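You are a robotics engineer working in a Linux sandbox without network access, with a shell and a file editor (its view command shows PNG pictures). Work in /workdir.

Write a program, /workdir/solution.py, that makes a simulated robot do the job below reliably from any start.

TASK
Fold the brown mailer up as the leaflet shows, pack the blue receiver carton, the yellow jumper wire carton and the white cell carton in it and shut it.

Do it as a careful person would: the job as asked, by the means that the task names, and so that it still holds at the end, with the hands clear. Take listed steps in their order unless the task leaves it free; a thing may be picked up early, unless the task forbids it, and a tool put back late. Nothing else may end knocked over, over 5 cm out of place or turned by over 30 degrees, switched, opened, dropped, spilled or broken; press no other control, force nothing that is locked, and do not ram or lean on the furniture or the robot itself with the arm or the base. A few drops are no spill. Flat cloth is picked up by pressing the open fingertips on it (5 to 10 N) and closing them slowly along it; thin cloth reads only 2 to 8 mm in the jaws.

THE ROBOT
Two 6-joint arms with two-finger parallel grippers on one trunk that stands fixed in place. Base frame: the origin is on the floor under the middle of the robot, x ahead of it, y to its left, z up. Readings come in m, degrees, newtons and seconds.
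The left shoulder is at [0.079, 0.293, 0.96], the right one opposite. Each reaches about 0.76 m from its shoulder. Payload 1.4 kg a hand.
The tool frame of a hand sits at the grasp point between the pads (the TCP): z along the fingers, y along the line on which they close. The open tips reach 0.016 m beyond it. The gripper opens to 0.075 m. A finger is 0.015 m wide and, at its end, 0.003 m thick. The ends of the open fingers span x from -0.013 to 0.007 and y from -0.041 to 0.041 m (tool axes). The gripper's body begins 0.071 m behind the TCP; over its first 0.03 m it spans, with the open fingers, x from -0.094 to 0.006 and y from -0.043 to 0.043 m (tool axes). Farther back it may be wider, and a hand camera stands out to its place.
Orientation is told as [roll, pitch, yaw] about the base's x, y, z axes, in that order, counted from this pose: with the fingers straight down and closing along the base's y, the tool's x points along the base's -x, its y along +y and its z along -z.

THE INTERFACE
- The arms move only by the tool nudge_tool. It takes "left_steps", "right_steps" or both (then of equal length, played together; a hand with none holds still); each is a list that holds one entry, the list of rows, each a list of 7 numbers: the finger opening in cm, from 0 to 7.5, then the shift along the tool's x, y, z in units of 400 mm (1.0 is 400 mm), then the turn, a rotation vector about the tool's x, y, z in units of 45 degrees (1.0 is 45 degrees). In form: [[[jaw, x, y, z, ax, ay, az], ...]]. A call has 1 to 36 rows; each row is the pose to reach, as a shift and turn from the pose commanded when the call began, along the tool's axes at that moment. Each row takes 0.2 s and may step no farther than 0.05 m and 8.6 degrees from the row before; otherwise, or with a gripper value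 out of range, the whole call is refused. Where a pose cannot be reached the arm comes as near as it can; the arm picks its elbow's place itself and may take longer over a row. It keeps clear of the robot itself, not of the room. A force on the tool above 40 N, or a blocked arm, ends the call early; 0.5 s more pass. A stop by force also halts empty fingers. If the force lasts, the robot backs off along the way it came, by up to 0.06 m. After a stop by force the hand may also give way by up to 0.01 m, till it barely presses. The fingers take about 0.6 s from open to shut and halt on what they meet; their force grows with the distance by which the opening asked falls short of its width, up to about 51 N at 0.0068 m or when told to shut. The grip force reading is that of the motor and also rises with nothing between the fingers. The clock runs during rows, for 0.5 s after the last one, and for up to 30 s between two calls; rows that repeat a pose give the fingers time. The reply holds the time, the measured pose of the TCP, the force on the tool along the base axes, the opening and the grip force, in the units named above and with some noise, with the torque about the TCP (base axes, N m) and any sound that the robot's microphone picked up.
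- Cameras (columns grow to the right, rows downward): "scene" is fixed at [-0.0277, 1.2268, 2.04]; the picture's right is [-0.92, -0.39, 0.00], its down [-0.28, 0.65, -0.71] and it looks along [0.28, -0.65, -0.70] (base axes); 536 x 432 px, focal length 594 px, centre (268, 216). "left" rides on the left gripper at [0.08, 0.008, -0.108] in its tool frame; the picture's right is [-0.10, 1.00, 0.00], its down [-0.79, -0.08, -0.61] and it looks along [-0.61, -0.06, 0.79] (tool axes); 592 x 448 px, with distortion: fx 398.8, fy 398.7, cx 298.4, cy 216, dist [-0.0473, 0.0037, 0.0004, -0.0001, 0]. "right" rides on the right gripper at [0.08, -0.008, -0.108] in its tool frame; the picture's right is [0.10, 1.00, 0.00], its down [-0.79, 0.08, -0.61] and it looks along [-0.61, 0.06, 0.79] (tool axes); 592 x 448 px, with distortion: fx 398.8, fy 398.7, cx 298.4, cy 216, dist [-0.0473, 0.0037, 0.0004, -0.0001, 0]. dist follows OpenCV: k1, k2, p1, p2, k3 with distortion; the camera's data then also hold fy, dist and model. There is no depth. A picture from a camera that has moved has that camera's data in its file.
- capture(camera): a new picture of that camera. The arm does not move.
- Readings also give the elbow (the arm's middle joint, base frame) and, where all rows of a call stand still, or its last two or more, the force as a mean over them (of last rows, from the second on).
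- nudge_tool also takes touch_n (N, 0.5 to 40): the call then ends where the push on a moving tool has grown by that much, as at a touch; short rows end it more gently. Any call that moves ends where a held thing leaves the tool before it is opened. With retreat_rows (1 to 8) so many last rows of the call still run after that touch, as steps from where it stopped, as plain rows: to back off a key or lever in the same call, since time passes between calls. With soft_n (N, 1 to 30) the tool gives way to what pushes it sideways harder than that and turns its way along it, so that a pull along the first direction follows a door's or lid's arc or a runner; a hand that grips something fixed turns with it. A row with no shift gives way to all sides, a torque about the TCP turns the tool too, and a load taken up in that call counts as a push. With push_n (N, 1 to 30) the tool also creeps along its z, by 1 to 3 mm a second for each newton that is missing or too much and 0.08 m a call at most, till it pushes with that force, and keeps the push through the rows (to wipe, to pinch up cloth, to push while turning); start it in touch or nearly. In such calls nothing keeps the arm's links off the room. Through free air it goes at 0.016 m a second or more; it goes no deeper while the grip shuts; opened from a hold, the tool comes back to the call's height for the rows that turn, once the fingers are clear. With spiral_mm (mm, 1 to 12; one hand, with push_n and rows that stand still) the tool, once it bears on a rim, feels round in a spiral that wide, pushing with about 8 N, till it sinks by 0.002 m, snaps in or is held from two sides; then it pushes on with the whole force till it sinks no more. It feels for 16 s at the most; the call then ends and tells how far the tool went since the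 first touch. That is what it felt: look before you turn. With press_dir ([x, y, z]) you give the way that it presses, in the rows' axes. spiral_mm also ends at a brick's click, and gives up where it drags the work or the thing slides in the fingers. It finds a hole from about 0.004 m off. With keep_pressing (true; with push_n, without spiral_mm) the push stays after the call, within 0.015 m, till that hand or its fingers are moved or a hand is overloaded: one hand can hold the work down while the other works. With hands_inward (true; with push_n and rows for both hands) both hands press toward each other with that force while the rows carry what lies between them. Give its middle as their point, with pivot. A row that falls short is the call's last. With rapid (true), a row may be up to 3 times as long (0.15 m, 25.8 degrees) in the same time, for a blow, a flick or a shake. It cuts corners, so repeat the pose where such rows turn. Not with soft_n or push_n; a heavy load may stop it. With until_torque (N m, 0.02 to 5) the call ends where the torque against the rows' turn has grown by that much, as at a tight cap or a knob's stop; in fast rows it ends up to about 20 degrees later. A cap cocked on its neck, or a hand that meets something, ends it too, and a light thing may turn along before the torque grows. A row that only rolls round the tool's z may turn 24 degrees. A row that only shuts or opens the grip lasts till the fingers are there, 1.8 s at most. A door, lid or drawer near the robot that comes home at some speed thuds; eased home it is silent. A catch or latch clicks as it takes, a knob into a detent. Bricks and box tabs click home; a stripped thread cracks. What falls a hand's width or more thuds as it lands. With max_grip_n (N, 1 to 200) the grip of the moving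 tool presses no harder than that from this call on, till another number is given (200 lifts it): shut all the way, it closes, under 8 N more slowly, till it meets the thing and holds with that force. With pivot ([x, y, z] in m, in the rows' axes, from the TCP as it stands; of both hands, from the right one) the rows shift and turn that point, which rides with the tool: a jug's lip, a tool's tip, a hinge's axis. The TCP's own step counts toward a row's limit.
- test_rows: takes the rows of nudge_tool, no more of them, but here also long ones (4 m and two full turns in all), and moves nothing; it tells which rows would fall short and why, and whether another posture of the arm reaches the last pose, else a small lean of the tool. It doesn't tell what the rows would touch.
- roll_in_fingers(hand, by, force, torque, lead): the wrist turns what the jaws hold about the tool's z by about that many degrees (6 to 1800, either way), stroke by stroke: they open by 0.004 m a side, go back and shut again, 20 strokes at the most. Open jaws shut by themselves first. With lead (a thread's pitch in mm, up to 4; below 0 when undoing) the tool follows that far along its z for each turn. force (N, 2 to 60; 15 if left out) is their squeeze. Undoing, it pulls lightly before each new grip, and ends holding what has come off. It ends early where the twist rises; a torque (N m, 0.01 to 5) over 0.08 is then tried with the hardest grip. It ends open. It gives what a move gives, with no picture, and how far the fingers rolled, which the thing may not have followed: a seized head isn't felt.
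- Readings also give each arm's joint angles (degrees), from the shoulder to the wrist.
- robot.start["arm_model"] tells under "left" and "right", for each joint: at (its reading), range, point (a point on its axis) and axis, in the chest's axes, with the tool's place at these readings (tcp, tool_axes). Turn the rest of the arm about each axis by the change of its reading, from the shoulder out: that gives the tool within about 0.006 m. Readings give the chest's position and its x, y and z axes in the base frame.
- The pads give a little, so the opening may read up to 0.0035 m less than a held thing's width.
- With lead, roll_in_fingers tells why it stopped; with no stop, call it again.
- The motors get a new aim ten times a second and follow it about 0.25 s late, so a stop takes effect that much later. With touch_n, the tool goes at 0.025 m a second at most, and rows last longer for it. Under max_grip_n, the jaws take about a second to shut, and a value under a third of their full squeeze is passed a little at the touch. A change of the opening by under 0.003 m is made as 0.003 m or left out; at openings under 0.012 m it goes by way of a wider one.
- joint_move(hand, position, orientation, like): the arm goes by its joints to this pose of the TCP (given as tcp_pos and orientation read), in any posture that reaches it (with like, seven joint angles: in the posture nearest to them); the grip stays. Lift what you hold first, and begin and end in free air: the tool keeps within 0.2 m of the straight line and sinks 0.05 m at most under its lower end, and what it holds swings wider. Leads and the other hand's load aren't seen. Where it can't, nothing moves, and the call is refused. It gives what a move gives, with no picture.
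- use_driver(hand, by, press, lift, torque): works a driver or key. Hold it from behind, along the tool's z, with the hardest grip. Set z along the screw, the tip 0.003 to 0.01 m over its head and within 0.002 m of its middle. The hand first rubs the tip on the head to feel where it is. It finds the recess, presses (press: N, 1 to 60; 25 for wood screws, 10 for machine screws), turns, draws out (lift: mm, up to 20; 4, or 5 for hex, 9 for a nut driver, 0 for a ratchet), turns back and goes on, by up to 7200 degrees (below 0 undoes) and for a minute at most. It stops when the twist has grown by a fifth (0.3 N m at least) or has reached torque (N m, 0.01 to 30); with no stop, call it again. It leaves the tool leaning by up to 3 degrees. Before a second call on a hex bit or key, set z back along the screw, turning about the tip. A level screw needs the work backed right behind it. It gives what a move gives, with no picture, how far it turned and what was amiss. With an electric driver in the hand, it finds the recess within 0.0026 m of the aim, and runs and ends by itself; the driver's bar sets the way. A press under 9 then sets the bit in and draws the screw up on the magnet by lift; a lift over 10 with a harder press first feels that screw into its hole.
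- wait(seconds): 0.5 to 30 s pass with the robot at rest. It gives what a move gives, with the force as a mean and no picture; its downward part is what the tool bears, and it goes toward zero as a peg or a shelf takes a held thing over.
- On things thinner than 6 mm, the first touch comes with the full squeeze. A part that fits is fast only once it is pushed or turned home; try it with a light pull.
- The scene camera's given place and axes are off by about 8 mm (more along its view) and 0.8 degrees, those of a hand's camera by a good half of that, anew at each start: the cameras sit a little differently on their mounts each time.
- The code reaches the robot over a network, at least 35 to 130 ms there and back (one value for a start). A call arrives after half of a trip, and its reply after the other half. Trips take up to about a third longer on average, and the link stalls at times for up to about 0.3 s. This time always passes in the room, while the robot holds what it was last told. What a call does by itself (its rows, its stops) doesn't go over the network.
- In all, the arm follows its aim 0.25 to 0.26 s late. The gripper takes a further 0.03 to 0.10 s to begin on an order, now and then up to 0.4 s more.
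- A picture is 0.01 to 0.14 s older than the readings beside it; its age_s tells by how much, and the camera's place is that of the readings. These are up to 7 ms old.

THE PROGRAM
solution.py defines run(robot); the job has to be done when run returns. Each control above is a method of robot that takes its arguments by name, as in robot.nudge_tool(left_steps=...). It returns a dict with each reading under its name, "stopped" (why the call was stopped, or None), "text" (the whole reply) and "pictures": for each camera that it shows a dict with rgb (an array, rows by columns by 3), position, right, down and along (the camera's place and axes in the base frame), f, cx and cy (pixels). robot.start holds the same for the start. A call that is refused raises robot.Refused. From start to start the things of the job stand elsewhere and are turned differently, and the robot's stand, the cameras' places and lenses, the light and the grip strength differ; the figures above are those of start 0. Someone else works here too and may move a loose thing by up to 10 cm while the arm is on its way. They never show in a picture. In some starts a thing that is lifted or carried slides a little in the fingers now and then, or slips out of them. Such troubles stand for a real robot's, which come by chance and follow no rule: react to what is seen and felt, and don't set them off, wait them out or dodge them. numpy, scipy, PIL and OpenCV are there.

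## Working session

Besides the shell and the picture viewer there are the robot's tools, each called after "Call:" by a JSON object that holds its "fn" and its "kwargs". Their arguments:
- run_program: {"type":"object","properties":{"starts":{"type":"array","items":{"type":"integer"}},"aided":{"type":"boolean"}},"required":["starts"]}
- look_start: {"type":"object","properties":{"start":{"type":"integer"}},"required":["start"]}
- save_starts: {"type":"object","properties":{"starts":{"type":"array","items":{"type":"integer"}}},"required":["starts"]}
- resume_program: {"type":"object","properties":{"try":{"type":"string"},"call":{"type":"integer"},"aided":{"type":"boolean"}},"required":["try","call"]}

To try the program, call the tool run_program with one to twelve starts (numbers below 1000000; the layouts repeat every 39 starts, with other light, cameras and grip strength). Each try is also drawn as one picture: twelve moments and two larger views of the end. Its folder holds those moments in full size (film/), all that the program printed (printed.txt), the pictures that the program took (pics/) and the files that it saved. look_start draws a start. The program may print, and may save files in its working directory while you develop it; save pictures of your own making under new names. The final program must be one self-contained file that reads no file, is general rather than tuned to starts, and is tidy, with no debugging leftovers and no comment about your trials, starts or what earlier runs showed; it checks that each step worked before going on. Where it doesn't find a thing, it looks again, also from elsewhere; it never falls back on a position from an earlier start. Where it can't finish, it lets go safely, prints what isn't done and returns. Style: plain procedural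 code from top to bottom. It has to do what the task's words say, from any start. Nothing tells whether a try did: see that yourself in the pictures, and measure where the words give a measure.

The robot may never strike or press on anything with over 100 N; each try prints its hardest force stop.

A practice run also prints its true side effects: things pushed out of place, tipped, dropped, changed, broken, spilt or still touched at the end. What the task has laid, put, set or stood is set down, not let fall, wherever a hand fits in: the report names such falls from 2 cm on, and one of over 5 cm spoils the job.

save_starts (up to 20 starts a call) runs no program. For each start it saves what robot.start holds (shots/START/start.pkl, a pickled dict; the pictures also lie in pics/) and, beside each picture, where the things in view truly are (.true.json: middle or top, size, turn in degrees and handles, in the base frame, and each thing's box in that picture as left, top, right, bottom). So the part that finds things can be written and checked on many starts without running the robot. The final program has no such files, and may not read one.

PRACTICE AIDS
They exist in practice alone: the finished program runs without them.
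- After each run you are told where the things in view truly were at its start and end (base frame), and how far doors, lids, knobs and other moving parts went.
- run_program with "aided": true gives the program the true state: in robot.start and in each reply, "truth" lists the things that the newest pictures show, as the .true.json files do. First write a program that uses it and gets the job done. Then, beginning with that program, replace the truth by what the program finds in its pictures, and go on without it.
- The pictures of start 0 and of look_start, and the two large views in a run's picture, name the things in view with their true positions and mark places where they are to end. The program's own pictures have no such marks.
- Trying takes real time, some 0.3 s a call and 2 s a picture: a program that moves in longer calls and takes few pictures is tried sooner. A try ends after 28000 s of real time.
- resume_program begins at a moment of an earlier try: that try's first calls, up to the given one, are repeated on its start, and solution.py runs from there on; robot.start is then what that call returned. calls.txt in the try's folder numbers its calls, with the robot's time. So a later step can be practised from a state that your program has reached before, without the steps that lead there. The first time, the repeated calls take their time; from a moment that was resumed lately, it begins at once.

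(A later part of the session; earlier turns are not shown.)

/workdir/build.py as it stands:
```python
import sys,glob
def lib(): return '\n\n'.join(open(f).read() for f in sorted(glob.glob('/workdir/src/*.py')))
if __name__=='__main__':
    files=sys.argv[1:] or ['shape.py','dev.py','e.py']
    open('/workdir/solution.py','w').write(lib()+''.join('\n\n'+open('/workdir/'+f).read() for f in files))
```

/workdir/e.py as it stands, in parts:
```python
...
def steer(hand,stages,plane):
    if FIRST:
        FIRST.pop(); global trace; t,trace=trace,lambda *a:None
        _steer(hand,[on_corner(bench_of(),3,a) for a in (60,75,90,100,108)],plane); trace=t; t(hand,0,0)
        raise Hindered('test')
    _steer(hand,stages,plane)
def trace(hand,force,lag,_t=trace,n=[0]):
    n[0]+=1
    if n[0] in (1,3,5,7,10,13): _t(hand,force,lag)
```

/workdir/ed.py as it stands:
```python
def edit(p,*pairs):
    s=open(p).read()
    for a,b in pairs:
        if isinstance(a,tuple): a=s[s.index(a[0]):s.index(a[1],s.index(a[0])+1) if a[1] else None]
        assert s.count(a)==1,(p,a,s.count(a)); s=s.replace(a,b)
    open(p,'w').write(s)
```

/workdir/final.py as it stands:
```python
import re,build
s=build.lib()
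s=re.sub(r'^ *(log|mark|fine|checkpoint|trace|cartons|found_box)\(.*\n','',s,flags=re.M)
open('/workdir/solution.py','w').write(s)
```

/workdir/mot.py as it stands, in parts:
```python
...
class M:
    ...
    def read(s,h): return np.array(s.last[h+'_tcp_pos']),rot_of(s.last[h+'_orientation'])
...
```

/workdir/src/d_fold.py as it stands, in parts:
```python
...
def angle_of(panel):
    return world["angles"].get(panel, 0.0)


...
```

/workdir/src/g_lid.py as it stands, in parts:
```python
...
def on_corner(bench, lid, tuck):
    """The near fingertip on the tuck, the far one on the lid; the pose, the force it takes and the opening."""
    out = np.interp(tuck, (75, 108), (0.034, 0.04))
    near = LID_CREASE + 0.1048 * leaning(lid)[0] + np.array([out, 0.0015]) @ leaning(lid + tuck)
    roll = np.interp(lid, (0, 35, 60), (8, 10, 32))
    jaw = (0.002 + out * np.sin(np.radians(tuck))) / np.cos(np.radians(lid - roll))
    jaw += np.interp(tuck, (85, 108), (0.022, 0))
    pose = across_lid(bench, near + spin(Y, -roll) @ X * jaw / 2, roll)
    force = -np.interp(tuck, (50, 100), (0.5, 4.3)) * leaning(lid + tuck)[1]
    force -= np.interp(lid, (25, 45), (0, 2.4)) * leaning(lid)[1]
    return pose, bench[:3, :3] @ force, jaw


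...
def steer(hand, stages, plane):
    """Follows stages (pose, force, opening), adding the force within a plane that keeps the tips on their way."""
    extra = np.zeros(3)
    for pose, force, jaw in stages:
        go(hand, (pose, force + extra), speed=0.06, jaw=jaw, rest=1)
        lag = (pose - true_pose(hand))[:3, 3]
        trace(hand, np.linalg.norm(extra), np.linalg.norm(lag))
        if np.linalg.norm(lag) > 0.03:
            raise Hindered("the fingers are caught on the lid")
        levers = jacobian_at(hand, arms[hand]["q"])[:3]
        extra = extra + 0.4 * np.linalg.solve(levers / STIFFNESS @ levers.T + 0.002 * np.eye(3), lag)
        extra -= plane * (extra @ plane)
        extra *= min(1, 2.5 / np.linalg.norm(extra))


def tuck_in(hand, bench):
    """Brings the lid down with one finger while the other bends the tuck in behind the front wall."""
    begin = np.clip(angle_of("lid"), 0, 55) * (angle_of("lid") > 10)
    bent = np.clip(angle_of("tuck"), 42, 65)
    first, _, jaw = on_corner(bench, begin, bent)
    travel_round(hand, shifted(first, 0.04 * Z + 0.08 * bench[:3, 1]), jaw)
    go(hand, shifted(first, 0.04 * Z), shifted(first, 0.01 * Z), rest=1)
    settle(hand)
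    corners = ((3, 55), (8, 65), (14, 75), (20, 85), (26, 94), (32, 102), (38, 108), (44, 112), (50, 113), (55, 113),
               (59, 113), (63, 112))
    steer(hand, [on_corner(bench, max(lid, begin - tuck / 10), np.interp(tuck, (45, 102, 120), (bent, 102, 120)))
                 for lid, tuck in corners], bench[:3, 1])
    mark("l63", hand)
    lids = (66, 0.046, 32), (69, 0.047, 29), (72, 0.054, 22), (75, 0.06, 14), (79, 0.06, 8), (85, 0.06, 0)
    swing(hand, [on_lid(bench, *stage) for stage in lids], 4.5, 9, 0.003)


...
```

Call:
{"fn": "resume_program", "kwargs": {"try": "141_start448", "call": 760, "aided": true}}

```text
start 448: the program ran to its end; ended at 1903 s after 83 calls; force stops 0; side effects: none; picture: runs/148_start448/film.png
truly, at the start (base frame, m): brown mailer middle [0.426, 0.142, 0.741], turned -40.0 degrees; blue receiver carton middle [0.402, -0.057, 0.748], turned 145.0 degrees; brown mailer inside top [0.428, 0.145, 0.743], turned -40.0 degrees; yellow jumper wire carton middle [0.742, -0.156, 0.748], turned -54.0 degrees; white cell carton middle [0.551, -0.126, 0.749], turned 36.0 degrees; brown mailer left outer wall middle [0.332, 0.221, 0.741], turned to -0.0 degrees (shut 90.0, open 0.0); brown mailer left wall top middle [0.305, 0.243, 0.741], turned to -0.0 degrees (shut 90.0, open 0.0); brown mailer left front ear middle [0.286, 0.149, 0.741], turned to -0.0 degrees (shut 90.0, open 0.0); brown mailer left back ear middle [0.394, 0.278, 0.741], turned to 0.0 degrees (shut 90.0, open 0.0); brown mailer left inner wall middle [0.279, 0.265, 0.741], turned to -0.0 degrees (shut 90.0, open 0.0); brown mailer front wall middle [0.371, 0.077, 0.741], turned to 0.0 degrees (shut 90.0, open 0.0); brown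 mailer back wall middle [0.48, 0.208, 0.741], turned to -0.0 degrees (shut 90.0, open 0.0); brown mailer left lid wing middle [0.456, 0.338, 0.741], turned to 0.0 degrees (shut 90.0, open 0.0); brown mailer lid middle [0.534, 0.272, 0.741], turned to -0.0 degrees (shut 90.0, open 0.0); brown mailer right front ear middle [0.457, 0.006, 0.741], turned to -0.0 degrees (shut 90.0, open 0.0); brown mailer right outer wall middle [0.519, 0.064, 0.741], turned to -0.0 degrees (shut 90.0, open 0.0)
truly, at the end (base frame, m): brown mailer left wall top middle [0.436, 0.24, 0.805], turned to 88.0 degrees (shut 90.0, open 0.0); brown mailer right wall top middle [0.439, 0.065, 0.805], turned to 80.9 degrees (shut 90.0, open 0.0); brown mailer left outer wall middle [0.436, 0.243, 0.773], turned to 89.6 degrees (shut 90.0, open 0.0); brown mailer left lid wing middle [0.438, 0.231, 0.779], turned to 91.8 degrees (shut 90.0, open 0.0); brown mailer left inner wall middle [0.436, 0.236, 0.774], turned to 91.3 degrees (shut 90.0, open 0.0); brown mailer right outer wall middle [0.439, 0.061, 0.773], turned to 89.6 degrees (shut 90.0, open 0.0); brown mailer right lid wing middle [0.44, 0.073, 0.779], turned to 90.7 degrees (shut 90.0, open 0.0); brown mailer right inner wall middle [0.439, 0.068, 0.775], turned to 98.4 degrees (shut 90.0, open 0.0); brown mailer lid middle [0.438, 0.152, 0.802], turned to 91.4 degrees (shut 90.0, open 0.0); brown mailer front wall middle [0.383, 0.152, 0.773], turned to 89.3 degrees (shut 90.0, open 0.0); brown mailer tuck flap middle [0.386, 0.152, 0.772], turned to 88.2 degrees (shut 90.0, open 0.0); brown mailer back wall middle [0.491, 0.153, 0.773], turned to 91.0 degrees (shut 90.0, open 0.0)
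truly, parts that move: brown mailer left outer wall turns from 90 (shut) to 0 (open) degrees: -0 at the start, -0 to 89.6 on the way, 89.6 at the end; brown mailer left wall top turns from 90 (shut) to 0 (open) degrees: -0 at the start, -0 to 88.2 on the way, 88 at the end; brown mailer left front ear turns from 90 (shut) to 0 (open) degrees: -0 at the start, -0 to -0 on the way, -0 at the end; brown mailer left back ear turns from 90 (shut) to 0 (open) degrees: 0 at the start, 0 to 89.5 on the way, 89.5 at the end; brown mailer left inner wall turns from 90 (shut) to 0 (open) degrees: -0 at the start, -0 to 91.3 on the way, 91.3 at the end; brown mailer front wall turns from 90 (shut) to 0 (open) degrees: 0 at the start, 0 to 89.6 on the way, 89.3 at the end; brown mailer back wall turns from 90 (shut) to 0 (open) degrees: -0 at the start, -0 to 91.2 on the way, 91 at the end; brown mailer left lid wing turns from 90 (shut) to 0 (open) degrees: 0 at the start, 0 to 91.9 on the way, 91.8 at the end
```

```bash
cd /workdir; cat runs/148_start448/log.txt | cut -c1-200
```

```text
restored 760 0.2
hold 0.0903 r at [-38.6 -91.1  62.1] goal [-35.  -90.3  66. ] dq [ 0.4  6.3  3.9  5.9  4.8 -2.1] F [-0.2, -1.1, 18.6]
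  fit 0.98
look l   err [ 1.4 -1.9] -0.3 moved [ 1. -2.]
   lid 3 tuck 112 fw 90 near [ 17. 156.] [34.  2.] far [ 57. 163.] [-7.  8.] f 0.0 lag 0.0 tilt 0
HINDERED shut_lid test
  fit 0.98
look l  lid=4/2 tuck=60/60 err [ 1.8 -2.4] -0.6 moved [0. 0.]
AGAIN shut_lid
hold 0.0903 r at [-40.2 -91.9  60. ] goal [-35.  -90.3  66. ] dq [ 0.4  6.3  3.5  6.2  3.7 -2. ] F [1.8, -2.0, 19.9]
  fit 0.98
look l   err [ 1.8 -2.7] -0.8 moved [-0. -0.]
   lid 8 tuck 82 fw 90 near [  5. 171.] [35.  3.] far [ 60. 178.] [ 7. 21.] f 0.4 lag 5.4 tilt 0
   lid 14 tuck 96 fw 90 near [ -6. 155.] [37.  2.] far [ 52. 166.] [-6. 22.] f 0.7 lag 9.6 tilt 0
   lid 15 tuck 115 fw 90 near [-13. 135.] [52.  2.] far [ 35. 146.] [-21.   1.] f 0.7 lag 16.7 tilt 0
   lid 49 tuck 114 fw 90 near [-38.  96.] [40.  2.] far [  1. 113.] [-33.   2.] f 1.5 lag 2.4 tilt 0
   lid 70 tuck 111 fw 90 near [-47.  66.] [34.  4.] far [-7. 90.] [-38.   3.] f 1.4 lag 8.1 tilt 0
    l at [-29.4  -2.   80.1] goal [-25.1  -4.5  86.4] dq [ 0.2  1.4  0.9 -1.2  2.   0.2] F [-1.4, 0.4, 6.1]
l63 bw=91 fw=90 llwg=92 lwt=88 ld=70 rfe=90 riw=98 rlwg=91 row=90 rwt=81 tf=111 | [0.437, 0.151, 0.741] -89.0 t0
    l at [-43.3  -1.4  65.1] goal [-45.   -4.5  68.3] dq [-0.2  4.1  3.   1.   0.5 -0.3] F [-0.9, 0.3, 16.9]
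pressed fw=89 liw=91 llwg=92 lwt=88 ld=91 rfe=90 riw=98 rlwg=91 row=90 rwt=81 tf=88 | [0.437, 0.151, 0.741] -89.0 t0
leave r at [-40.1 -90.7  59.7] goal [-34.8 -90.2  66. ] dq [ 0.6  6.   3.6  6.4  4.5 -1.8] F [-0.1, -3.0, 17.8]
  fit 0.94
look l  lid=95/91 tuck=96/88 err [ 0.9 -3.6] -0.4 moved [-0.  1.]
```

```bash
cd /workdir && python3 - <<'EOF'
from ed import edit
edit('src/g_lid.py',
("jaw += np.interp(tuck, (85, 108), (0.022, 0))","jaw += np.interp(tuck, (85, 105), (0.02, 0))"),
("""np.clip(angle_of("tuck"), 42, 65)""","""np.clip(angle_of("tuck"), 45, 65)"""),
("""    steer(hand, [on_corner(bench, max(lid, begin - tuck / 10), np.interp(tuck, (45, 102, 120), (bent, 102, 120)))
                 for lid, tuck in corners], bench[:3, 1])
""","""    steer(hand, [on_corner(bench, max(lid, begin - tuck / 10), min(tuck + bent - 45, 113)) for lid, tuck in corners],
          bench[:3, 1])
"""))
EOF
sed -i 's/if n\[0\] in (1,3,5,7,10,13)/if n[0] in (1,4,5,6,7,8,10,13)/' e.py; python3 build.py
```

```text
(no output)
```

Call:
{"fn": "resume_program", "kwargs": {"try": "141_start448", "call": 760, "aided": true}}

```text
start 448: the program ran to its end; ended at 1923 s after 101 calls; force stops 0; side effects: none; picture: runs/149_start448/film.png
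truly, at the start (base frame, m): brown mailer middle [0.426, 0.142, 0.741], turned -40.0 degrees; blue receiver carton middle [0.402, -0.057, 0.748], turned 145.0 degrees; brown mailer inside top [0.428, 0.145, 0.743], turned -40.0 degrees; yellow jumper wire carton middle [0.742, -0.156, 0.748], turned -54.0 degrees; white cell carton middle [0.551, -0.126, 0.749], turned 36.0 degrees; brown mailer left outer wall middle [0.332, 0.221, 0.741], turned to -0.0 degrees (shut 90.0, open 0.0); brown mailer left wall top middle [0.305, 0.243, 0.741], turned to -0.0 degrees (shut 90.0, open 0.0); brown mailer left front ear middle [0.286, 0.149, 0.741], turned to -0.0 degrees (shut 90.0, open 0.0); brown mailer left back ear middle [0.394, 0.278, 0.741], turned to 0.0 degrees (shut 90.0, open 0.0); brown mailer left inner wall middle [0.279, 0.265, 0.741], turned to -0.0 degrees (shut 90.0, open 0.0); brown mailer front wall middle [0.371, 0.077, 0.741], turned to 0.0 degrees (shut 90.0, open 0.0); brown mailer back wall middle [0.48, 0.208, 0.741], turned to -0.0 degrees (shut 90.0, open 0.0); brown mailer left lid wing middle [0.456, 0.338, 0.741], turned to 0.0 degrees (shut 90.0, open 0.0); brown mailer lid middle [0.534, 0.272, 0.741], turned to -0.0 degrees (shut 90.0, open 0.0); brown mailer right front ear middle [0.457, 0.006, 0.741], turned to -0.0 degrees (shut 90.0, open 0.0); brown mailer right outer wall middle [0.519, 0.064, 0.741], turned to -0.0 degrees (shut 90.0, open 0.0)
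truly, at the end (base frame, m): brown mailer middle [0.437, 0.153, 0.741], turned -89.0 degrees; brown mailer left wall top middle [0.436, 0.241, 0.805], turned to 88.1 degrees (shut 90.0, open 0.0); brown mailer right wall top middle [0.438, 0.065, 0.805], turned to 81.0 degrees (shut 90.0, open 0.0); brown mailer left outer wall middle [0.436, 0.244, 0.773], turned to 89.6 degrees (shut 90.0, open 0.0); brown mailer left lid wing middle [0.437, 0.232, 0.779], turned to 91.8 degrees (shut 90.0, open 0.0); brown mailer left inner wall middle [0.436, 0.237, 0.774], turned to 91.3 degrees (shut 90.0, open 0.0); brown mailer right outer wall middle [0.438, 0.062, 0.773], turned to 89.6 degrees (shut 90.0, open 0.0); brown mailer right lid wing middle [0.439, 0.074, 0.779], turned to 90.7 degrees (shut 90.0, open 0.0); brown mailer right inner wall middle [0.438, 0.069, 0.775], turned to 98.3 degrees (shut 90.0, open 0.0); brown mailer lid middle [0.438, 0.153, 0.802], turned to 91.4 degrees (shut 90.0, open 0.0); brown mailer front wall middle [0.383, 0.152, 0.773], turned to 89.4 degrees (shut 90.0, open 0.0); brown mailer tuck flap middle [0.386, 0.152, 0.772], turned to 88.2 degrees (shut 90.0, open 0.0); brown mailer back wall middle [0.491, 0.154, 0.773], turned to 91.0 degrees (shut 90.0, open 0.0)
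truly, parts that move: brown mailer left outer wall turns from 90 (shut) to 0 (open) degrees: -0 at the start, -0 to 89.6 on the way, 89.6 at the end; brown mailer left wall top turns from 90 (shut) to 0 (open) degrees: -0 at the start, -0 to 88.2 on the way, 88.1 at the end; brown mailer left front ear turns from 90 (shut) to 0 (open) degrees: -0 at the start, -0 to -0 on the way, -0 at the end; brown mailer left back ear turns from 90 (shut) to 0 (open) degrees: 0 at the start, 0 to 89.5 on the way, 89.5 at the end; brown mailer left inner wall turns from 90 (shut) to 0 (open) degrees: -0 at the start, -0 to 91.3 on the way, 91.3 at the end; brown mailer front wall turns from 90 (shut) to 0 (open) degrees: 0 at the start, 0 to 89.6 on the way, 89.4 at the end; brown mailer back wall turns from 90 (shut) to 0 (open) degrees: -0 at the start, -0 to 91.2 on the way, 91 at the end; brown mailer left lid wing turns from 90 (shut) to 0 (open) degrees: 0 at the start, 0 to 91.9 on the way, 91.8 at the end
```

```bash
cd /workdir; cat runs/149_start448/log.txt | cut -c1-200
```

```text
restored 760 0.2
hold 0.0903 r at [-38.  -90.7  62.2] goal [-35.  -90.3  66. ] dq [ 0.4  6.3  4.   5.8  4.9 -1.1] F [0.5, -2.3, 19.6]
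  fit 0.98
look l   err [ 1.6 -2.1] -0.4 moved [ 1. -2.]
   lid 4 tuck 112 fw 90 near [ 17. 157.] [33.  2.] far [ 57. 163.] [-7.  9.] f 0.0 lag 0.0 tilt 0
HINDERED shut_lid test
  fit 0.98
look l  lid=5/2 tuck=60/60 err [ 1.7 -2.4] -0.6 moved [0. 0.]
AGAIN shut_lid
hold 0.0903 r at [-39.6 -92.5  59.8] goal [-35.  -90.3  66. ] dq [ 0.4  6.2  3.5  6.   4.6 -0.9] F [1.6, -1.8, 17.3]
AGAIN hold_side
  fit 0.96
look r   err [ 1.3 -2.1] -0.4 moved [-0.  1.]
hold 0.0883 r at [-38.3 -89.7  61.7] goal [-35.  -88.3  66. ] dq [ 0.6  6.3  3.9  6.   3.6 -2.1] F [1.0, -1.5, 19.4]
  fit 0.98
look l   err [ 1.8 -0.7] -0.5 moved [1. 1.]
   lid 11 tuck 95 fw 90 near [ -1. 159.] [37.  2.] far [ 53. 168.] [-3. 17.] f 0.7 lag 4.1 tilt 0
   lid 13 tuck 109 fw 90 near [ -1. 149.] [38.  2.] far [ 44. 159.] [-11.  10.] f 0.6 lag 12.9 tilt 0
   lid 12 tuck 120 fw 90 near [ -2. 138.] [46.  3.] far [ 39. 148.] [-20.   1.] f 0.4 lag 18.2 tilt 0
   lid 14 tuck 125 fw 90 near [ -4. 131.] [49.  3.] far [ 37. 142.] [-25.   0.] f 0.7 lag 21.7 tilt 0
   lid 20 tuck 127 fw 90 near [-12. 122.] [51.  3.] far [ 29. 134.] [-31.  -0.] f 1.4 lag 19.3 tilt 0
   lid 53 tuck 112 fw 90 near [-41.  93.] [37.  3.] far [ -1. 109.] [-33.   1.] f 2.2 lag 5.3 tilt 0
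   lid 71 tuck 108 fw 90 near [-47.  66.] [33.  3.] far [-8. 89.] [-37.   2.] f 1.7 lag 9.8 tilt 0
    l at [-30.6  -1.9  79. ] goal [-24.6  -4.5  86.3] dq [ 0.1  1.6  0.9 -1.   1.8 -0. ] F [-0.1, 0.4, 6.2]
l63 bw=91 fw=90 liw=91 llwg=92 lwt=88 ld=71 rfe=90 riw=98 rlwg=91 row=90 rwt=81 tf=108 | [0.437, 0.152, 0.741] -89.0 t0
    l at [-41.3  -4.7  65.1] goal [-45.   -4.5  68.3] dq [-0.3  3.9  3.1  1.6  1.2  0. ] F [0.0, -0.1, 16.1]
pressed bw=91 fw=89 liw=91 llwg=92 lwt=88 ld=91 rfe=90 riw=98 rlwg=91 row=90 rwt=81 tf=88 | [0.437, 0.152, 0.741] -89.0 t0
leave r at [-39.2 -90.3  61.1] goal [-35.3 -89.8  66. ] dq [ 0.8  6.1  3.7  6.5  4.4 -2. ] F [-0.3, -2.5, 19.0]
  fit 0.94
look l  lid=95/91 tuck=96/88 err [ 1.7 -3.5] -0.4 moved [-0. -1.]
```

```bash
cd /workdir && sed -i 's/if np.linalg.norm(lag) > 0.03:/if np.linalg.norm(lag) > 0.04:/' src/g_lid.py && cp -r src src_bak_1200 && python3 final.py && python3 lint.py; cp solution.py final_v4.py; diff final_v3.py final_v4.py; python3 -c "import ast;ast.parse(open('solution.py').read())"; wc -l solution.py
```

```text
unused top []
dups []
long []
[(2334, '            print(f"Stopped: {trouble}. Not done: " + "; ".join(name for name, _ in JOB[number:]) + ".")'), (2336, '    print("The mailer is folded, packed and shut.")')]
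2101c2101
<     """Presses the shut fingers on the top of a side wall, clear of the lid's way."""
---
>     """Presses the shut fingers on the top of a side wall, clear of the lid's way; where they slide off it, it aims anew."""
2103c2103
<         return hand_at(hand, bench, (-0.035, 0.093, up), 28, -15)
---
>         return hand_at(hand, bench, (-0.035, aim, up), 28, -15)
2105,2109c2105,2118
<     bench = bench_of()
<     travel(hand, backed_off(at(0.08), 0.06), 0.0)
<     go(hand, at(0.076), rest=1)
<     settle(hand)
<     go(hand, at(0.067), (at(0.066), -16 * Z), speed=0.03, rest=2)
---
>     aim = 0.0903
>     for lowest in np.linspace(0.06, 0.056, 5):
>         bench = bench_of()
>         travel(hand, backed_off(at(0.08), 0.06), 0.0)
>         go(hand, at(0.076), rest=1)
>         settle(hand)
>         go(hand, at(0.067), (at(0.066), push(hand, bench, 1.5, 16)), speed=0.03, rest=2)
>         _, out, height = mirror(hand) @ place(np.linalg.inv(bench), true_pose(hand)[:3, 3])
>         if height > lowest:
>             return
>         aim += 0.002 * np.sign(aim - out)
>         recover()
>         look(hand)
>     raise Hindered("the fingers slide off the side wall")
2112a2122,2124
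>     """Takes the fingers off the side wall, or from where they have slid to."""
>     if gap(true_pose(hand), arms[hand]["goal"])[0] > 0.02:
>         synchronise(hand)
2168c2180,2181
<     near = LID_CREASE + 0.1048 * leaning(lid)[0] + np.array([0.04, 0.0015]) @ leaning(lid + tuck)
---
>     out = np.interp(tuck, (75, 108), (0.034, 0.04))
>     near = LID_CREASE + 0.1048 * leaning(lid)[0] + np.array([out, 0.0015]) @ leaning(lid + tuck)
2170,2171c2183,2184
<     jaw = (0.002 + 0.04 * np.sin(np.radians(tuck))) / np.cos(np.radians(lid - roll))
<     jaw += np.interp(tuck, (75, 100), (0.012, 0))
---
>     jaw = (0.002 + out * np.sin(np.radians(tuck))) / np.cos(np.radians(lid - roll))
>     jaw += np.interp(tuck, (85, 105), (0.02, 0))
2189a2203,2204
>         if np.linalg.norm(lag) > 0.04:
>             raise Hindered("the fingers are caught on the lid")
2199,2200c2214,2216
<     first = on_corner(bench, begin, 45)[0]
<     travel_round(hand, shifted(first, 0.04 * Z + 0.08 * bench[:3, 1]), 0.045)
---
>     bent = np.clip(angle_of("tuck"), 45, 65)
>     first, _, jaw = on_corner(bench, begin, bent)
>     travel_round(hand, shifted(first, 0.04 * Z + 0.08 * bench[:3, 1]), jaw)
2205c2221,2222
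<     steer(hand, [on_corner(bench, max(lid, begin - tuck / 10), tuck) for lid, tuck in corners], bench[:3, 1])
---
>     steer(hand, [on_corner(bench, max(lid, begin - tuck / 10), min(tuck + bent - 45, 113)) for lid, tuck in corners],
>           bench[:3, 1])
2336 solution.py
```

Call:
{"fn": "run_program", "kwargs": {"starts": [487,488,489,490,491,492,493,494,495,496,497,498], "aided": false}}

```text
start 487: the program ran to its end; ended at 1768 s after 799 calls; force stops 0; side effects: none; picture: runs/150_start487/film.png
truly, at the start (base frame, m): brown mailer middle [0.426, 0.142, 0.741], turned -40.0 degrees; blue receiver carton middle [0.402, -0.057, 0.748], turned 145.0 degrees; brown mailer inside top [0.428, 0.145, 0.743], turned -40.0 degrees; yellow jumper wire carton middle [0.742, -0.156, 0.748], turned -54.0 degrees; white cell carton middle [0.551, -0.126, 0.749], turned 36.0 degrees; brown mailer left front ear middle [0.286, 0.149, 0.741], turned to -0.0 degrees (shut 90.0, open 0.0); brown mailer front wall middle [0.371, 0.077, 0.741], turned to 0.0 degrees (shut 90.0, open 0.0); brown mailer left outer wall middle [0.332, 0.221, 0.741], turned to -0.0 degrees (shut 90.0, open 0.0); brown mailer left wall top middle [0.305, 0.243, 0.741], turned to -0.0 degrees (shut 90.0, open 0.0); brown mailer left inner wall middle [0.279, 0.265, 0.741], turned to -0.0 degrees (shut 90.0, open 0.0); brown mailer right front ear middle [0.457, 0.006, 0.741], turned to -0.0 degrees (shut 90.0, open 0.0); brown mailer left back ear middle [0.394, 0.278, 0.741], turned to 0.0 degrees (shut 90.0, open 0.0); brown mailer back wall middle [0.48, 0.208, 0.741], turned to -0.0 degrees (shut 90.0, open 0.0); brown mailer right outer wall middle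 [0.519, 0.064, 0.741], turned to -0.0 degrees (shut 90.0, open 0.0); brown mailer right wall top middle [0.546, 0.041, 0.741], turned to 0.0 degrees (shut 90.0, open 0.0); brown mailer right back ear middle [0.565, 0.135, 0.741], turned to 0.0 degrees (shut 90.0, open 0.0)
truly, at the end (base frame, m): brown mailer middle [0.441, 0.149, 0.741], turned -89.0 degrees; brown mailer left wall top middle [0.44, 0.237, 0.804], turned to 91.9 degrees (shut 90.0, open 0.0); brown mailer left outer wall middle [0.439, 0.24, 0.773], turned to 89.6 degrees (shut 90.0, open 0.0); brown mailer left lid wing middle [0.441, 0.228, 0.779], turned to 89.9 degrees (shut 90.0, open 0.0); brown mailer front wall middle [0.387, 0.148, 0.773], turned to 89.4 degrees (shut 90.0, open 0.0); brown mailer tuck flap middle [0.39, 0.148, 0.772], turned to 88.2 degrees (shut 90.0, open 0.0); brown mailer lid middle [0.442, 0.149, 0.802], turned to 91.4 degrees (shut 90.0, open 0.0); steel parts dish middle [0.18, -0.62, 0.781], turned 180.0 degrees; brown mailer back wall middle [0.495, 0.15, 0.773], turned to 91.0 degrees (shut 90.0, open 0.0); brown mailer right wall top middle [0.443, 0.061, 0.805], turned to 80.4 degrees (shut 90.0, open 0.0); top left desk drawer middle [0.051, -0.406, 0.618], slid to 0.0 (shut 0.0, open 0.33); brown mailer right inner wall middle [0.443, 0.065, 0.775], turned to 98.8 degrees (shut 90.0, open 0.0); brown mailer right outer wall middle [0.443, 0.058, 0.773], turned to 89.6 degrees (shut 90.0, open 0.0); parts scale middle [-0.03, -0.65, 0.769], turned 180.0 degrees
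truly, parts that move: brown mailer left front ear turns from 90 (shut) to 0 (open) degrees: -0 at the start, -5.9 to 151.6 on the way, 89.5 at the end; brown mailer front wall turns from 90 (shut) to 0 (open) degrees: 0 at the start, 0 to 137.8 on the way, 89.4 at the end; brown mailer left outer wall turns from 90 (shut) to 0 (open) degrees: -0 at the start, -0 to 90.4 on the way, 89.6 at the end; brown mailer left wall top turns from 90 (shut) to 0 (open) degrees: -0 at the start, -0 to 99.1 on the way, 91.9 at the end; brown mailer left inner wall turns from 90 (shut) to 0 (open) degrees: -0 at the start, -0 to 109.9 on the way, 87.5 at the end; brown mailer right front ear turns from 90 (shut) to 0 (open) degrees: -0 at the start, -5.9 to 146.6 on the way, 89.5 at the end; brown mailer left back ear turns from 90 (shut) to 0 (open) degrees: 0 at the start, -29.1 to 150.7 on the way, 89.5 at the end; brown mailer back wall turns from 90 (shut) to 0 (open) degrees: -0 at the start, -0.1 to 147.3 on the way, 91 at the end
The mailer is folded, packed and shut.

start 488: the program ran to its end; ended at 2567 s after 1164 calls; force stops 0; side effects: none; picture: runs/150_start488/film.png
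truly, at the start (base frame, m): brown mailer middle [0.449, 0.191, 0.741], turned -66.0 degrees; blue receiver carton middle [0.443, -0.068, 0.748], turned -128.0 degrees; brown mailer inside top [0.453, 0.192, 0.743], turned -66.0 degrees; yellow jumper wire carton middle [0.573, -0.125, 0.748], turned 29.0 degrees; white cell carton middle [0.711, -0.025, 0.749], turned -67.0 degrees; brown mailer front wall middle [0.371, 0.156, 0.741], turned to 0.0 degrees (shut 90.0, open 0.0); brown mailer left front ear middle [0.327, 0.258, 0.741], turned to -0.0 degrees (shut 90.0, open 0.0); brown mailer right front ear middle [0.418, 0.055, 0.741], turned to -0.0 degrees (shut 90.0, open 0.0); brown mailer left outer wall middle [0.399, 0.302, 0.741], turned to -0.0 degrees (shut 90.0, open 0.0); brown mailer right outer wall middle [0.499, 0.079, 0.741], turned to -0.0 degrees (shut 90.0, open 0.0); brown mailer left wall top middle [0.385, 0.334, 0.741], turned to 0.0 degrees (shut 90.0, open 0.0); brown mailer back wall middle [0.527, 0.226, 0.741], turned to -0.0 degrees (shut 90.0, open 0.0); brown mailer right wall top middle [0.513, 0.047, 0.741], turned to 0.0 degrees (shut 90.0, open 0.0); brown mailer left back ear middle [0.48, 0.326, 0.741], turned to 0.0 degrees (shut 90.0, open 0.0); brown mailer left inner wall middle [0.371, 0.365, 0.741], turned to 0.0 degrees (shut 90.0, open 0.0); brown mailer right back ear middle [0.571, 0.123, 0.741], turned to 0.0 degrees (shut 90.0, open 0.0)
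truly, at the end (base frame, m): brown mailer left wall top middle [0.429, 0.237, 0.804], turned to 91.5 degrees (shut 90.0, open 0.0); brown mailer left outer wall middle [0.429, 0.24, 0.773], turned to 89.6 degrees (shut 90.0, open 0.0); brown mailer left lid wing middle [0.431, 0.228, 0.779], turned to 90.8 degrees (shut 90.0, open 0.0); brown mailer front wall middle [0.379, 0.146, 0.773], turned to 89.4 degrees (shut 90.0, open 0.0); brown mailer tuck flap middle [0.382, 0.146, 0.772], turned to 88.2 degrees (shut 90.0, open 0.0); brown mailer lid middle [0.434, 0.149, 0.802], turned to 91.4 degrees (shut 90.0, open 0.0); steel parts dish middle [0.18, -0.62, 0.781], turned 180.0 degrees; brown mailer back wall middle [0.487, 0.152, 0.773], turned to 91.0 degrees (shut 90.0, open 0.0); brown mailer right wall top middle [0.439, 0.062, 0.805], turned to 82.6 degrees (shut 90.0, open 0.0); top left desk drawer middle [0.051, -0.406, 0.618], slid to 0.0 (shut 0.0, open 0.33); brown mailer right inner wall middle [0.438, 0.065, 0.774], turned to 96.7 degrees (shut 90.0, open 0.0); brown mailer right outer wall middle [0.439, 0.058, 0.773], turned to 89.6 degrees (shut 90.0, open 0.0)
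truly, parts that move: brown mailer front wall turns from 90 (shut) to 0 (open) degrees: 0 at the start, 0 to 138.1 on the way, 89.4 at the end; brown mailer left front ear turns from 90 (shut) to 0 (open) degrees: -0 at the start, -6.5 to 146.1 on the way, 89.5 at the end; brown mailer right front ear turns from 90 (shut) to 0 (open) degrees: -0 at the start, -6.5 to 148.6 on the way, 89.5 at the end; brown mailer left outer wall turns from 90 (shut) to 0 (open) degrees: -0 at the start, -0 to 90.4 on the way, 89.6 at the end; brown mailer right outer wall turns from 90 (shut) to 0 (open) degrees: -0 at the start, -0 to 90.4 on the way, 89.6 at the end; brown mailer left wall top turns from 90 (shut) to 0 (open) degrees: 0 at the start, -0.1 to 98.7 on the way, 91.5 at the end; brown mailer back wall turns from 90 (shut) to 0 (open) degrees: -0 at the start, -0.1 to 147 on the way, 91 at the end; brown mailer right wall top turns from 90 (shut) to 0 (open) degrees: 0 at the start, 0 to 98.1 on the way, 82.6 at the end
The mailer is folded, packed and shut.

start 489: the program ran to its end; ended at 1962 s after 872 calls; force stops 0; side effects: none; picture: runs/150_start489/film.png
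truly, at the start (base frame, m): brown mailer middle [0.405, 0.147, 0.741], turned -102.0 degrees; blue receiver carton middle [0.476, -0.077, 0.748], turned -8.0 degrees; brown mailer inside top [0.409, 0.146, 0.743], turned -102.0 degrees; yellow jumper wire carton middle [0.603, -0.146, 0.748], turned -170.0 degrees; white cell carton middle [0.695, -0.034, 0.749], turned -34.0 degrees; brown mailer right inner wall middle [0.366, -0.04, 0.741], turned to 0.0 degrees (shut 90.0, open 0.0); brown mailer front wall middle [0.321, 0.165, 0.741], turned to -0.0 degrees (shut 90.0, open 0.0); brown mailer right front ear middle [0.3, 0.056, 0.741], turned to -0.0 degrees (shut 90.0, open 0.0); brown mailer right wall top middle [0.373, -0.007, 0.741], turned to 0.0 degrees (shut 90.0, open 0.0); brown mailer right outer wall middle [0.38, 0.027, 0.741], turned to -0.0 degrees (shut 90.0, open 0.0); brown mailer left front ear middle [0.345, 0.273, 0.741], turned to -0.0 degrees (shut 90.0, open 0.0); brown mailer back wall middle [0.489, 0.13, 0.741], turned to -0.0 degrees (shut 90.0, open 0.0); brown mailer right back ear middle [0.464, 0.021, 0.741], turned to 0.0 degrees (shut 90.0, open 0.0); brown mailer left outer wall middle [0.43, 0.267, 0.741], turned to -0.0 degrees (shut 90.0, open 0.0); brown mailer left wall top middle [0.437, 0.301, 0.741], turned to 0.0 degrees (shut 90.0, open 0.0); brown mailer left back ear middle [0.51, 0.239, 0.741], turned to 0.0 degrees (shut 90.0, open 0.0)
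truly, at the end (base frame, m): brown mailer middle [0.44, 0.151, 0.741], turned -90.0 degrees; brown mailer left wall top middle [0.44, 0.239, 0.804], turned to 92.1 degrees (shut 90.0, open 0.0); brown mailer left outer wall middle [0.44, 0.242, 0.773], turned to 89.6 degrees (shut 90.0, open 0.0); brown mailer left lid wing middle [0.441, 0.23, 0.779], turned to 90.2 degrees (shut 90.0, open 0.0); brown mailer front wall middle [0.386, 0.151, 0.773], turned to 89.4 degrees (shut 90.0, open 0.0); brown mailer tuck flap middle [0.389, 0.151, 0.772], turned to 88.2 degrees (shut 90.0, open 0.0); brown mailer lid middle [0.44, 0.151, 0.802], turned to 91.4 degrees (shut 90.0, open 0.0); brown mailer back wall middle [0.493, 0.151, 0.773], turned to 91.0 degrees (shut 90.0, open 0.0); steel parts dish middle [0.18, -0.67, 0.781], turned 180.0 degrees; brown mailer right wall top middle [0.44, 0.063, 0.805], turned to 81.2 degrees (shut 90.0, open 0.0); brown mailer right inner wall middle [0.44, 0.067, 0.775], turned to 98.1 degrees (shut 90.0, open 0.0); brown mailer right outer wall middle [0.44, 0.06, 0.773], turned to 89.6 degrees (shut 90.0, open 0.0); top left desk drawer middle [0.051, -0.456, 0.618], slid to 0.0 (shut 0.0, open 0.33)
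truly, parts that move: brown mailer right inner wall turns from 90 (shut) to 0 (open) degrees: 0 at the start, 0 to 109.9 on the way, 98.1 at the end; brown mailer front wall turns from 90 (shut) to 0 (open) degrees: -0 at the start, -0 to 138 on the way, 89.4 at the end; brown mailer right front ear turns from 90 (shut) to 0 (open) degrees: -0 at the start, -6.3 to 147.2 on the way, 89.5 at the end; brown mailer right wall top turns from 90 (shut) to 0 (open) degrees: 0 at the start, -0.1 to 98.6 on the way, 81.2 at the end; brown mailer right outer wall turns from 90 (shut) to 0 (open) degrees: -0 at the start, -0.3 to 90.4 on the way, 89.6 at the end; brown mailer left front ear turns from 90 (shut) to 0 (open) degrees: -0 at the start, -6.3 to 149.8 on the way, 89.5 at the end; brown mailer back wall turns from 90 (shut) to 0 (open) degrees: -0 at the start, -0 to 147.2 on the way, 91 at the end; brown mailer right back ear turns from 90 (shut) to 0 (open) degrees: 0 at the start, -28.3 to 162.3 on the way, 89.8 at the end
The mailer is folded, packed and shut.

start 490: the program ran to its end; ended at 1852 s after 843 calls; force stops 0; side effects: none; picture: runs/150_start490/film.png
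truly, at the start (base frame, m): brown mailer middle [0.376, 0.183, 0.741], turned -97.0 degrees; blue receiver carton middle [0.588, -0.065, 0.748], turned 168.0 degrees; brown mailer inside top [0.38, 0.182, 0.743], turned -97.0 degrees; yellow jumper wire carton middle [0.331, -0.19, 0.748], turned 135.0 degrees; white cell carton middle [0.516, -0.095, 0.749], turned 149.0 degrees; brown mailer back wall middle [0.461, 0.172, 0.741], turned to -0.0 degrees (shut 90.0, open 0.0); brown mailer front wall middle [0.291, 0.193, 0.741], turned to 0.0 degrees (shut 90.0, open 0.0); brown mailer left outer wall middle [0.391, 0.304, 0.741], turned to -0.0 degrees (shut 90.0, open 0.0); brown mailer left back ear middle [0.473, 0.283, 0.741], turned to 0.0 degrees (shut 90.0, open 0.0); brown mailer left front ear middle [0.306, 0.304, 0.741], turned to -0.0 degrees (shut 90.0, open 0.0); brown mailer left wall top middle [0.395, 0.339, 0.741], turned to 0.0 degrees (shut 90.0, open 0.0); brown mailer right outer wall middle [0.361, 0.061, 0.741], turned to -0.0 degrees (shut 90.0, open 0.0); brown mailer right back ear middle [0.446, 0.062, 0.741], turned to 0.0 degrees (shut 90.0, open 0.0); brown mailer right front ear middle [0.279, 0.083, 0.741], turned to -0.0 degrees (shut 90.0, open 0.0); brown mailer left inner wall middle [0.399, 0.373, 0.741], turned to 0.0 degrees (shut 90.0, open 0.0); brown mailer lid middle [0.544, 0.162, 0.741], turned to -0.0 degrees (shut 90.0, open 0.0)
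truly, at the end (base frame, m): brown mailer middle [0.456, 0.142, 0.741], turned -99.0 degrees; brown mailer left wall top middle [0.47, 0.229, 0.804], turned to 92.4 degrees (shut 90.0, open 0.0); brown mailer left outer wall middle [0.471, 0.232, 0.773], turned to 89.6 degrees (shut 90.0, open 0.0); brown mailer left lid wing middle [0.47, 0.221, 0.779], turned to 89.9 degrees (shut 90.0, open 0.0); brown mailer front wall middle [0.403, 0.151, 0.773], turned to 89.4 degrees (shut 90.0, open 0.0); brown mailer tuck flap middle [0.406, 0.15, 0.772], turned to 88.1 degrees (shut 90.0, open 0.0); brown mailer lid middle [0.457, 0.142, 0.802], turned to 91.4 degrees (shut 90.0, open 0.0); brown mailer back wall middle [0.509, 0.134, 0.773], turned to 91.0 degrees (shut 90.0, open 0.0); brown mailer right wall top middle [0.442, 0.056, 0.804], turned to 91.2 degrees (shut 90.0, open 0.0); steel parts dish middle [0.08, -0.67, 0.781], turned 180.0 degrees; brown mailer right inner wall middle [0.443, 0.059, 0.773], turned to 88.2 degrees (shut 90.0, open 0.0); brown mailer right outer wall middle [0.442, 0.052, 0.773], turned to 89.6 degrees (shut 90.0, open 0.0)
truly, parts that move: brown mailer back wall turns from 90 (shut) to 0 (open) degrees: -0 at the start, -0 to 147.2 on the way, 91 at the end; brown mailer front wall turns from 90 (shut) to 0 (open) degrees: 0 at the start, 0 to 138.4 on the way, 89.4 at the end; brown mailer left outer wall turns from 90 (shut) to 0 (open) degrees: -0 at the start, -0 to 90.4 on the way, 89.6 at the end; brown mailer left back ear turns from 90 (shut) to 0 (open) degrees: 0 at the start, -28.2 to 148.1 on the way, 89.5 at the end; brown mailer left front ear turns from 90 (shut) to 0 (open) degrees: -0 at the start, -7.1 to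 148.7 on the way, 89.5 at the end; brown mailer left wall top turns from 90 (shut) to 0 (open) degrees: 0 at the start, 0 to 99.4 on the way, 92.4 at the end; brown mailer right outer wall turns from 90 (shut) to 0 (open) degrees: -0 at the start, -0 to 90.4 on the way, 89.6 at the end; brown mailer right back ear turns from 90 (shut) to 0 (open) degrees: 0 at the start, -28.2 to 163.6 on the way, 89.7 at the end
The mailer is folded, packed and shut.

start 491: the program ran to its end; ended at 1854 s after 847 calls; force stops 0; side effects: none; picture: runs/150_start491/film.png
truly, at the start (base frame, m): brown mailer middle [0.333, 0.169, 0.741], turned -124.0 degrees; blue receiver carton middle [0.285, -0.104, 0.748], turned -149.0 degrees; brown mailer inside top [0.336, 0.167, 0.743], turned -124.0 degrees; yellow jumper wire carton middle [0.588, -0.089, 0.748], turned 57.0 degrees; white cell carton middle [0.399, -0.126, 0.749], turned -55.0 degrees; brown mailer front wall middle [0.262, 0.217, 0.741], turned to 0.0 degrees (shut 90.0, open 0.0); brown mailer left outer wall middle [0.402, 0.271, 0.741], turned to -0.0 degrees (shut 90.0, open 0.0); brown mailer left front ear middle [0.325, 0.309, 0.741], turned to -0.0 degrees (shut 90.0, open 0.0); brown mailer left wall top middle [0.421, 0.3, 0.741], turned to 0.0 degrees (shut 90.0, open 0.0); brown mailer back wall middle [0.404, 0.122, 0.741], turned to -0.0 degrees (shut 90.0, open 0.0); brown mailer left back ear middle [0.465, 0.215, 0.741], turned to 0.0 degrees (shut 90.0, open 0.0); brown mailer left inner wall middle [0.44, 0.328, 0.741], turned to 0.0 degrees (shut 90.0, open 0.0); brown mailer right front ear middle [0.201, 0.124, 0.741], turned to -0.0 degrees (shut 90.0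, open 0.0); brown mailer right outer wall middle [0.265, 0.068, 0.741], turned to -0.0 degrees (shut 90.0, open 0.0); brown mailer right back ear middle [0.341, 0.03, 0.741], turned to 0.0 degrees (shut 90.0, open 0.0); brown mailer right wall top middle [0.245, 0.039, 0.741], turned to 0.0 degrees (shut 90.0, open 0.0)
truly, at the end (base frame, m): brown mailer middle [0.434, 0.143, 0.741], turned -88.0 degrees; brown mailer left wall top middle [0.43, 0.231, 0.804], turned to 92.9 degrees (shut 90.0, open 0.0); brown mailer left outer wall middle [0.43, 0.234, 0.773], turned to 89.6 degrees (shut 90.0, open 0.0); brown mailer left lid wing middle [0.432, 0.223, 0.779], turned to 89.0 degrees (shut 90.0, open 0.0); brown mailer front wall middle [0.379, 0.141, 0.773], turned to 89.4 degrees (shut 90.0, open 0.0); brown mailer tuck flap middle [0.382, 0.141, 0.772], turned to 88.1 degrees (shut 90.0, open 0.0); brown mailer lid middle [0.434, 0.143, 0.802], turned to 91.4 degrees (shut 90.0, open 0.0); brown mailer back wall middle [0.487, 0.146, 0.773], turned to 91.0 degrees (shut 90.0, open 0.0); brown mailer right wall top middle [0.437, 0.056, 0.805], turned to 87.0 degrees (shut 90.0, open 0.0); brown mailer right inner wall middle [0.437, 0.06, 0.774], turned to 92.3 degrees (shut 90.0, open 0.0); steel parts dish middle [0.08, -0.67, 0.781], turned 180.0 degrees; brown mailer right outer wall middle [0.437, 0.052, 0.773], turned to 89.6 degrees (shut 90.0, open 0.0)
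truly, parts that move: brown mailer front wall turns from 90 (shut) to 0 (open) degrees: 0 at the start, 0 to 140.2 on the way, 89.4 at the end; brown mailer left outer wall turns from 90 (shut) to 0 (open) degrees: -0 at the start, -0 to 90.4 on the way, 89.6 at the end; brown mailer left front ear turns from 90 (shut) to 0 (open) degrees: -0 at the start, -11 to 148.3 on the way, 89.5 at the end; brown mailer left wall top turns from 90 (shut) to 0 (open) degrees: 0 at the start, -0.2 to 99.4 on the way, 92.9 at the end; brown mailer back wall turns from 90 (shut) to 0 (open) degrees: -0 at the start, -0.1 to 147.2 on the way, 91 at the end; brown mailer left back ear turns from 90 (shut) to 0 (open) degrees: 0 at the start, -28.6 to 149.4 on the way, 89.5 at the end; brown mailer left inner wall turns from 90 (shut) to 0 (open) degrees: 0 at the start, 0 to 107.1 on the way, 86.5 at the end; brown mailer right front ear turns from 90 (shut) to 0 (open) degrees: -0 at the start, -1 to 147.3 on the way, 89.5 at the end
The mailer is folded, packed and shut.

start 492: the program ran to its end; ended at 1694 s after 762 calls; force stops 0; side effects: none; picture: runs/150_start492/film.png
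truly, at the start (base frame, m): brown mailer middle [0.397, 0.077, 0.741], turned -102.0 degrees; blue receiver carton middle [0.347, -0.183, 0.748], turned -75.0 degrees; brown mailer inside top [0.401, 0.076, 0.743], turned -102.0 degrees; yellow jumper wire carton middle [0.495, -0.159, 0.748], turned -31.0 degrees; white cell carton middle [0.592, -0.132, 0.749], turned -133.0 degrees; brown mailer front wall middle [0.314, 0.095, 0.741], turned to -0.0 degrees (shut 90.0, open 0.0); brown mailer right inner wall middle [0.358, -0.11, 0.741], turned to 0.0 degrees (shut 90.0, open 0.0); brown mailer left front ear middle [0.338, 0.203, 0.741], turned to -0.0 degrees (shut 90.0, open 0.0); brown mailer right wall top middle [0.365, -0.077, 0.741], turned to 0.0 degrees (shut 90.0, open 0.0); brown mailer right front ear middle [0.292, -0.014, 0.741], turned to -0.0 degrees (shut 90.0, open 0.0); brown mailer left outer wall middle [0.423, 0.197, 0.741], turned to -0.0 degrees (shut 90.0, open 0.0); brown mailer right outer wall middle [0.372, -0.043, 0.741], turned to -0.0 degrees (shut 90.0, open 0.0); brown mailer back wall middle [0.481, 0.06, 0.741], turned to -0.0 degrees (shut 90.0, open 0.0); brown mailer left wall top middle [0.43, 0.231, 0.741], turned to 0.0 degrees (shut 90.0, open 0.0); brown mailer right back ear middle [0.457, -0.049, 0.741], turned to 0.0 degrees (shut 90.0, open 0.0); brown mailer left back ear middle [0.503, 0.169, 0.741], turned to 0.0 degrees (shut 90.0, open 0.0)
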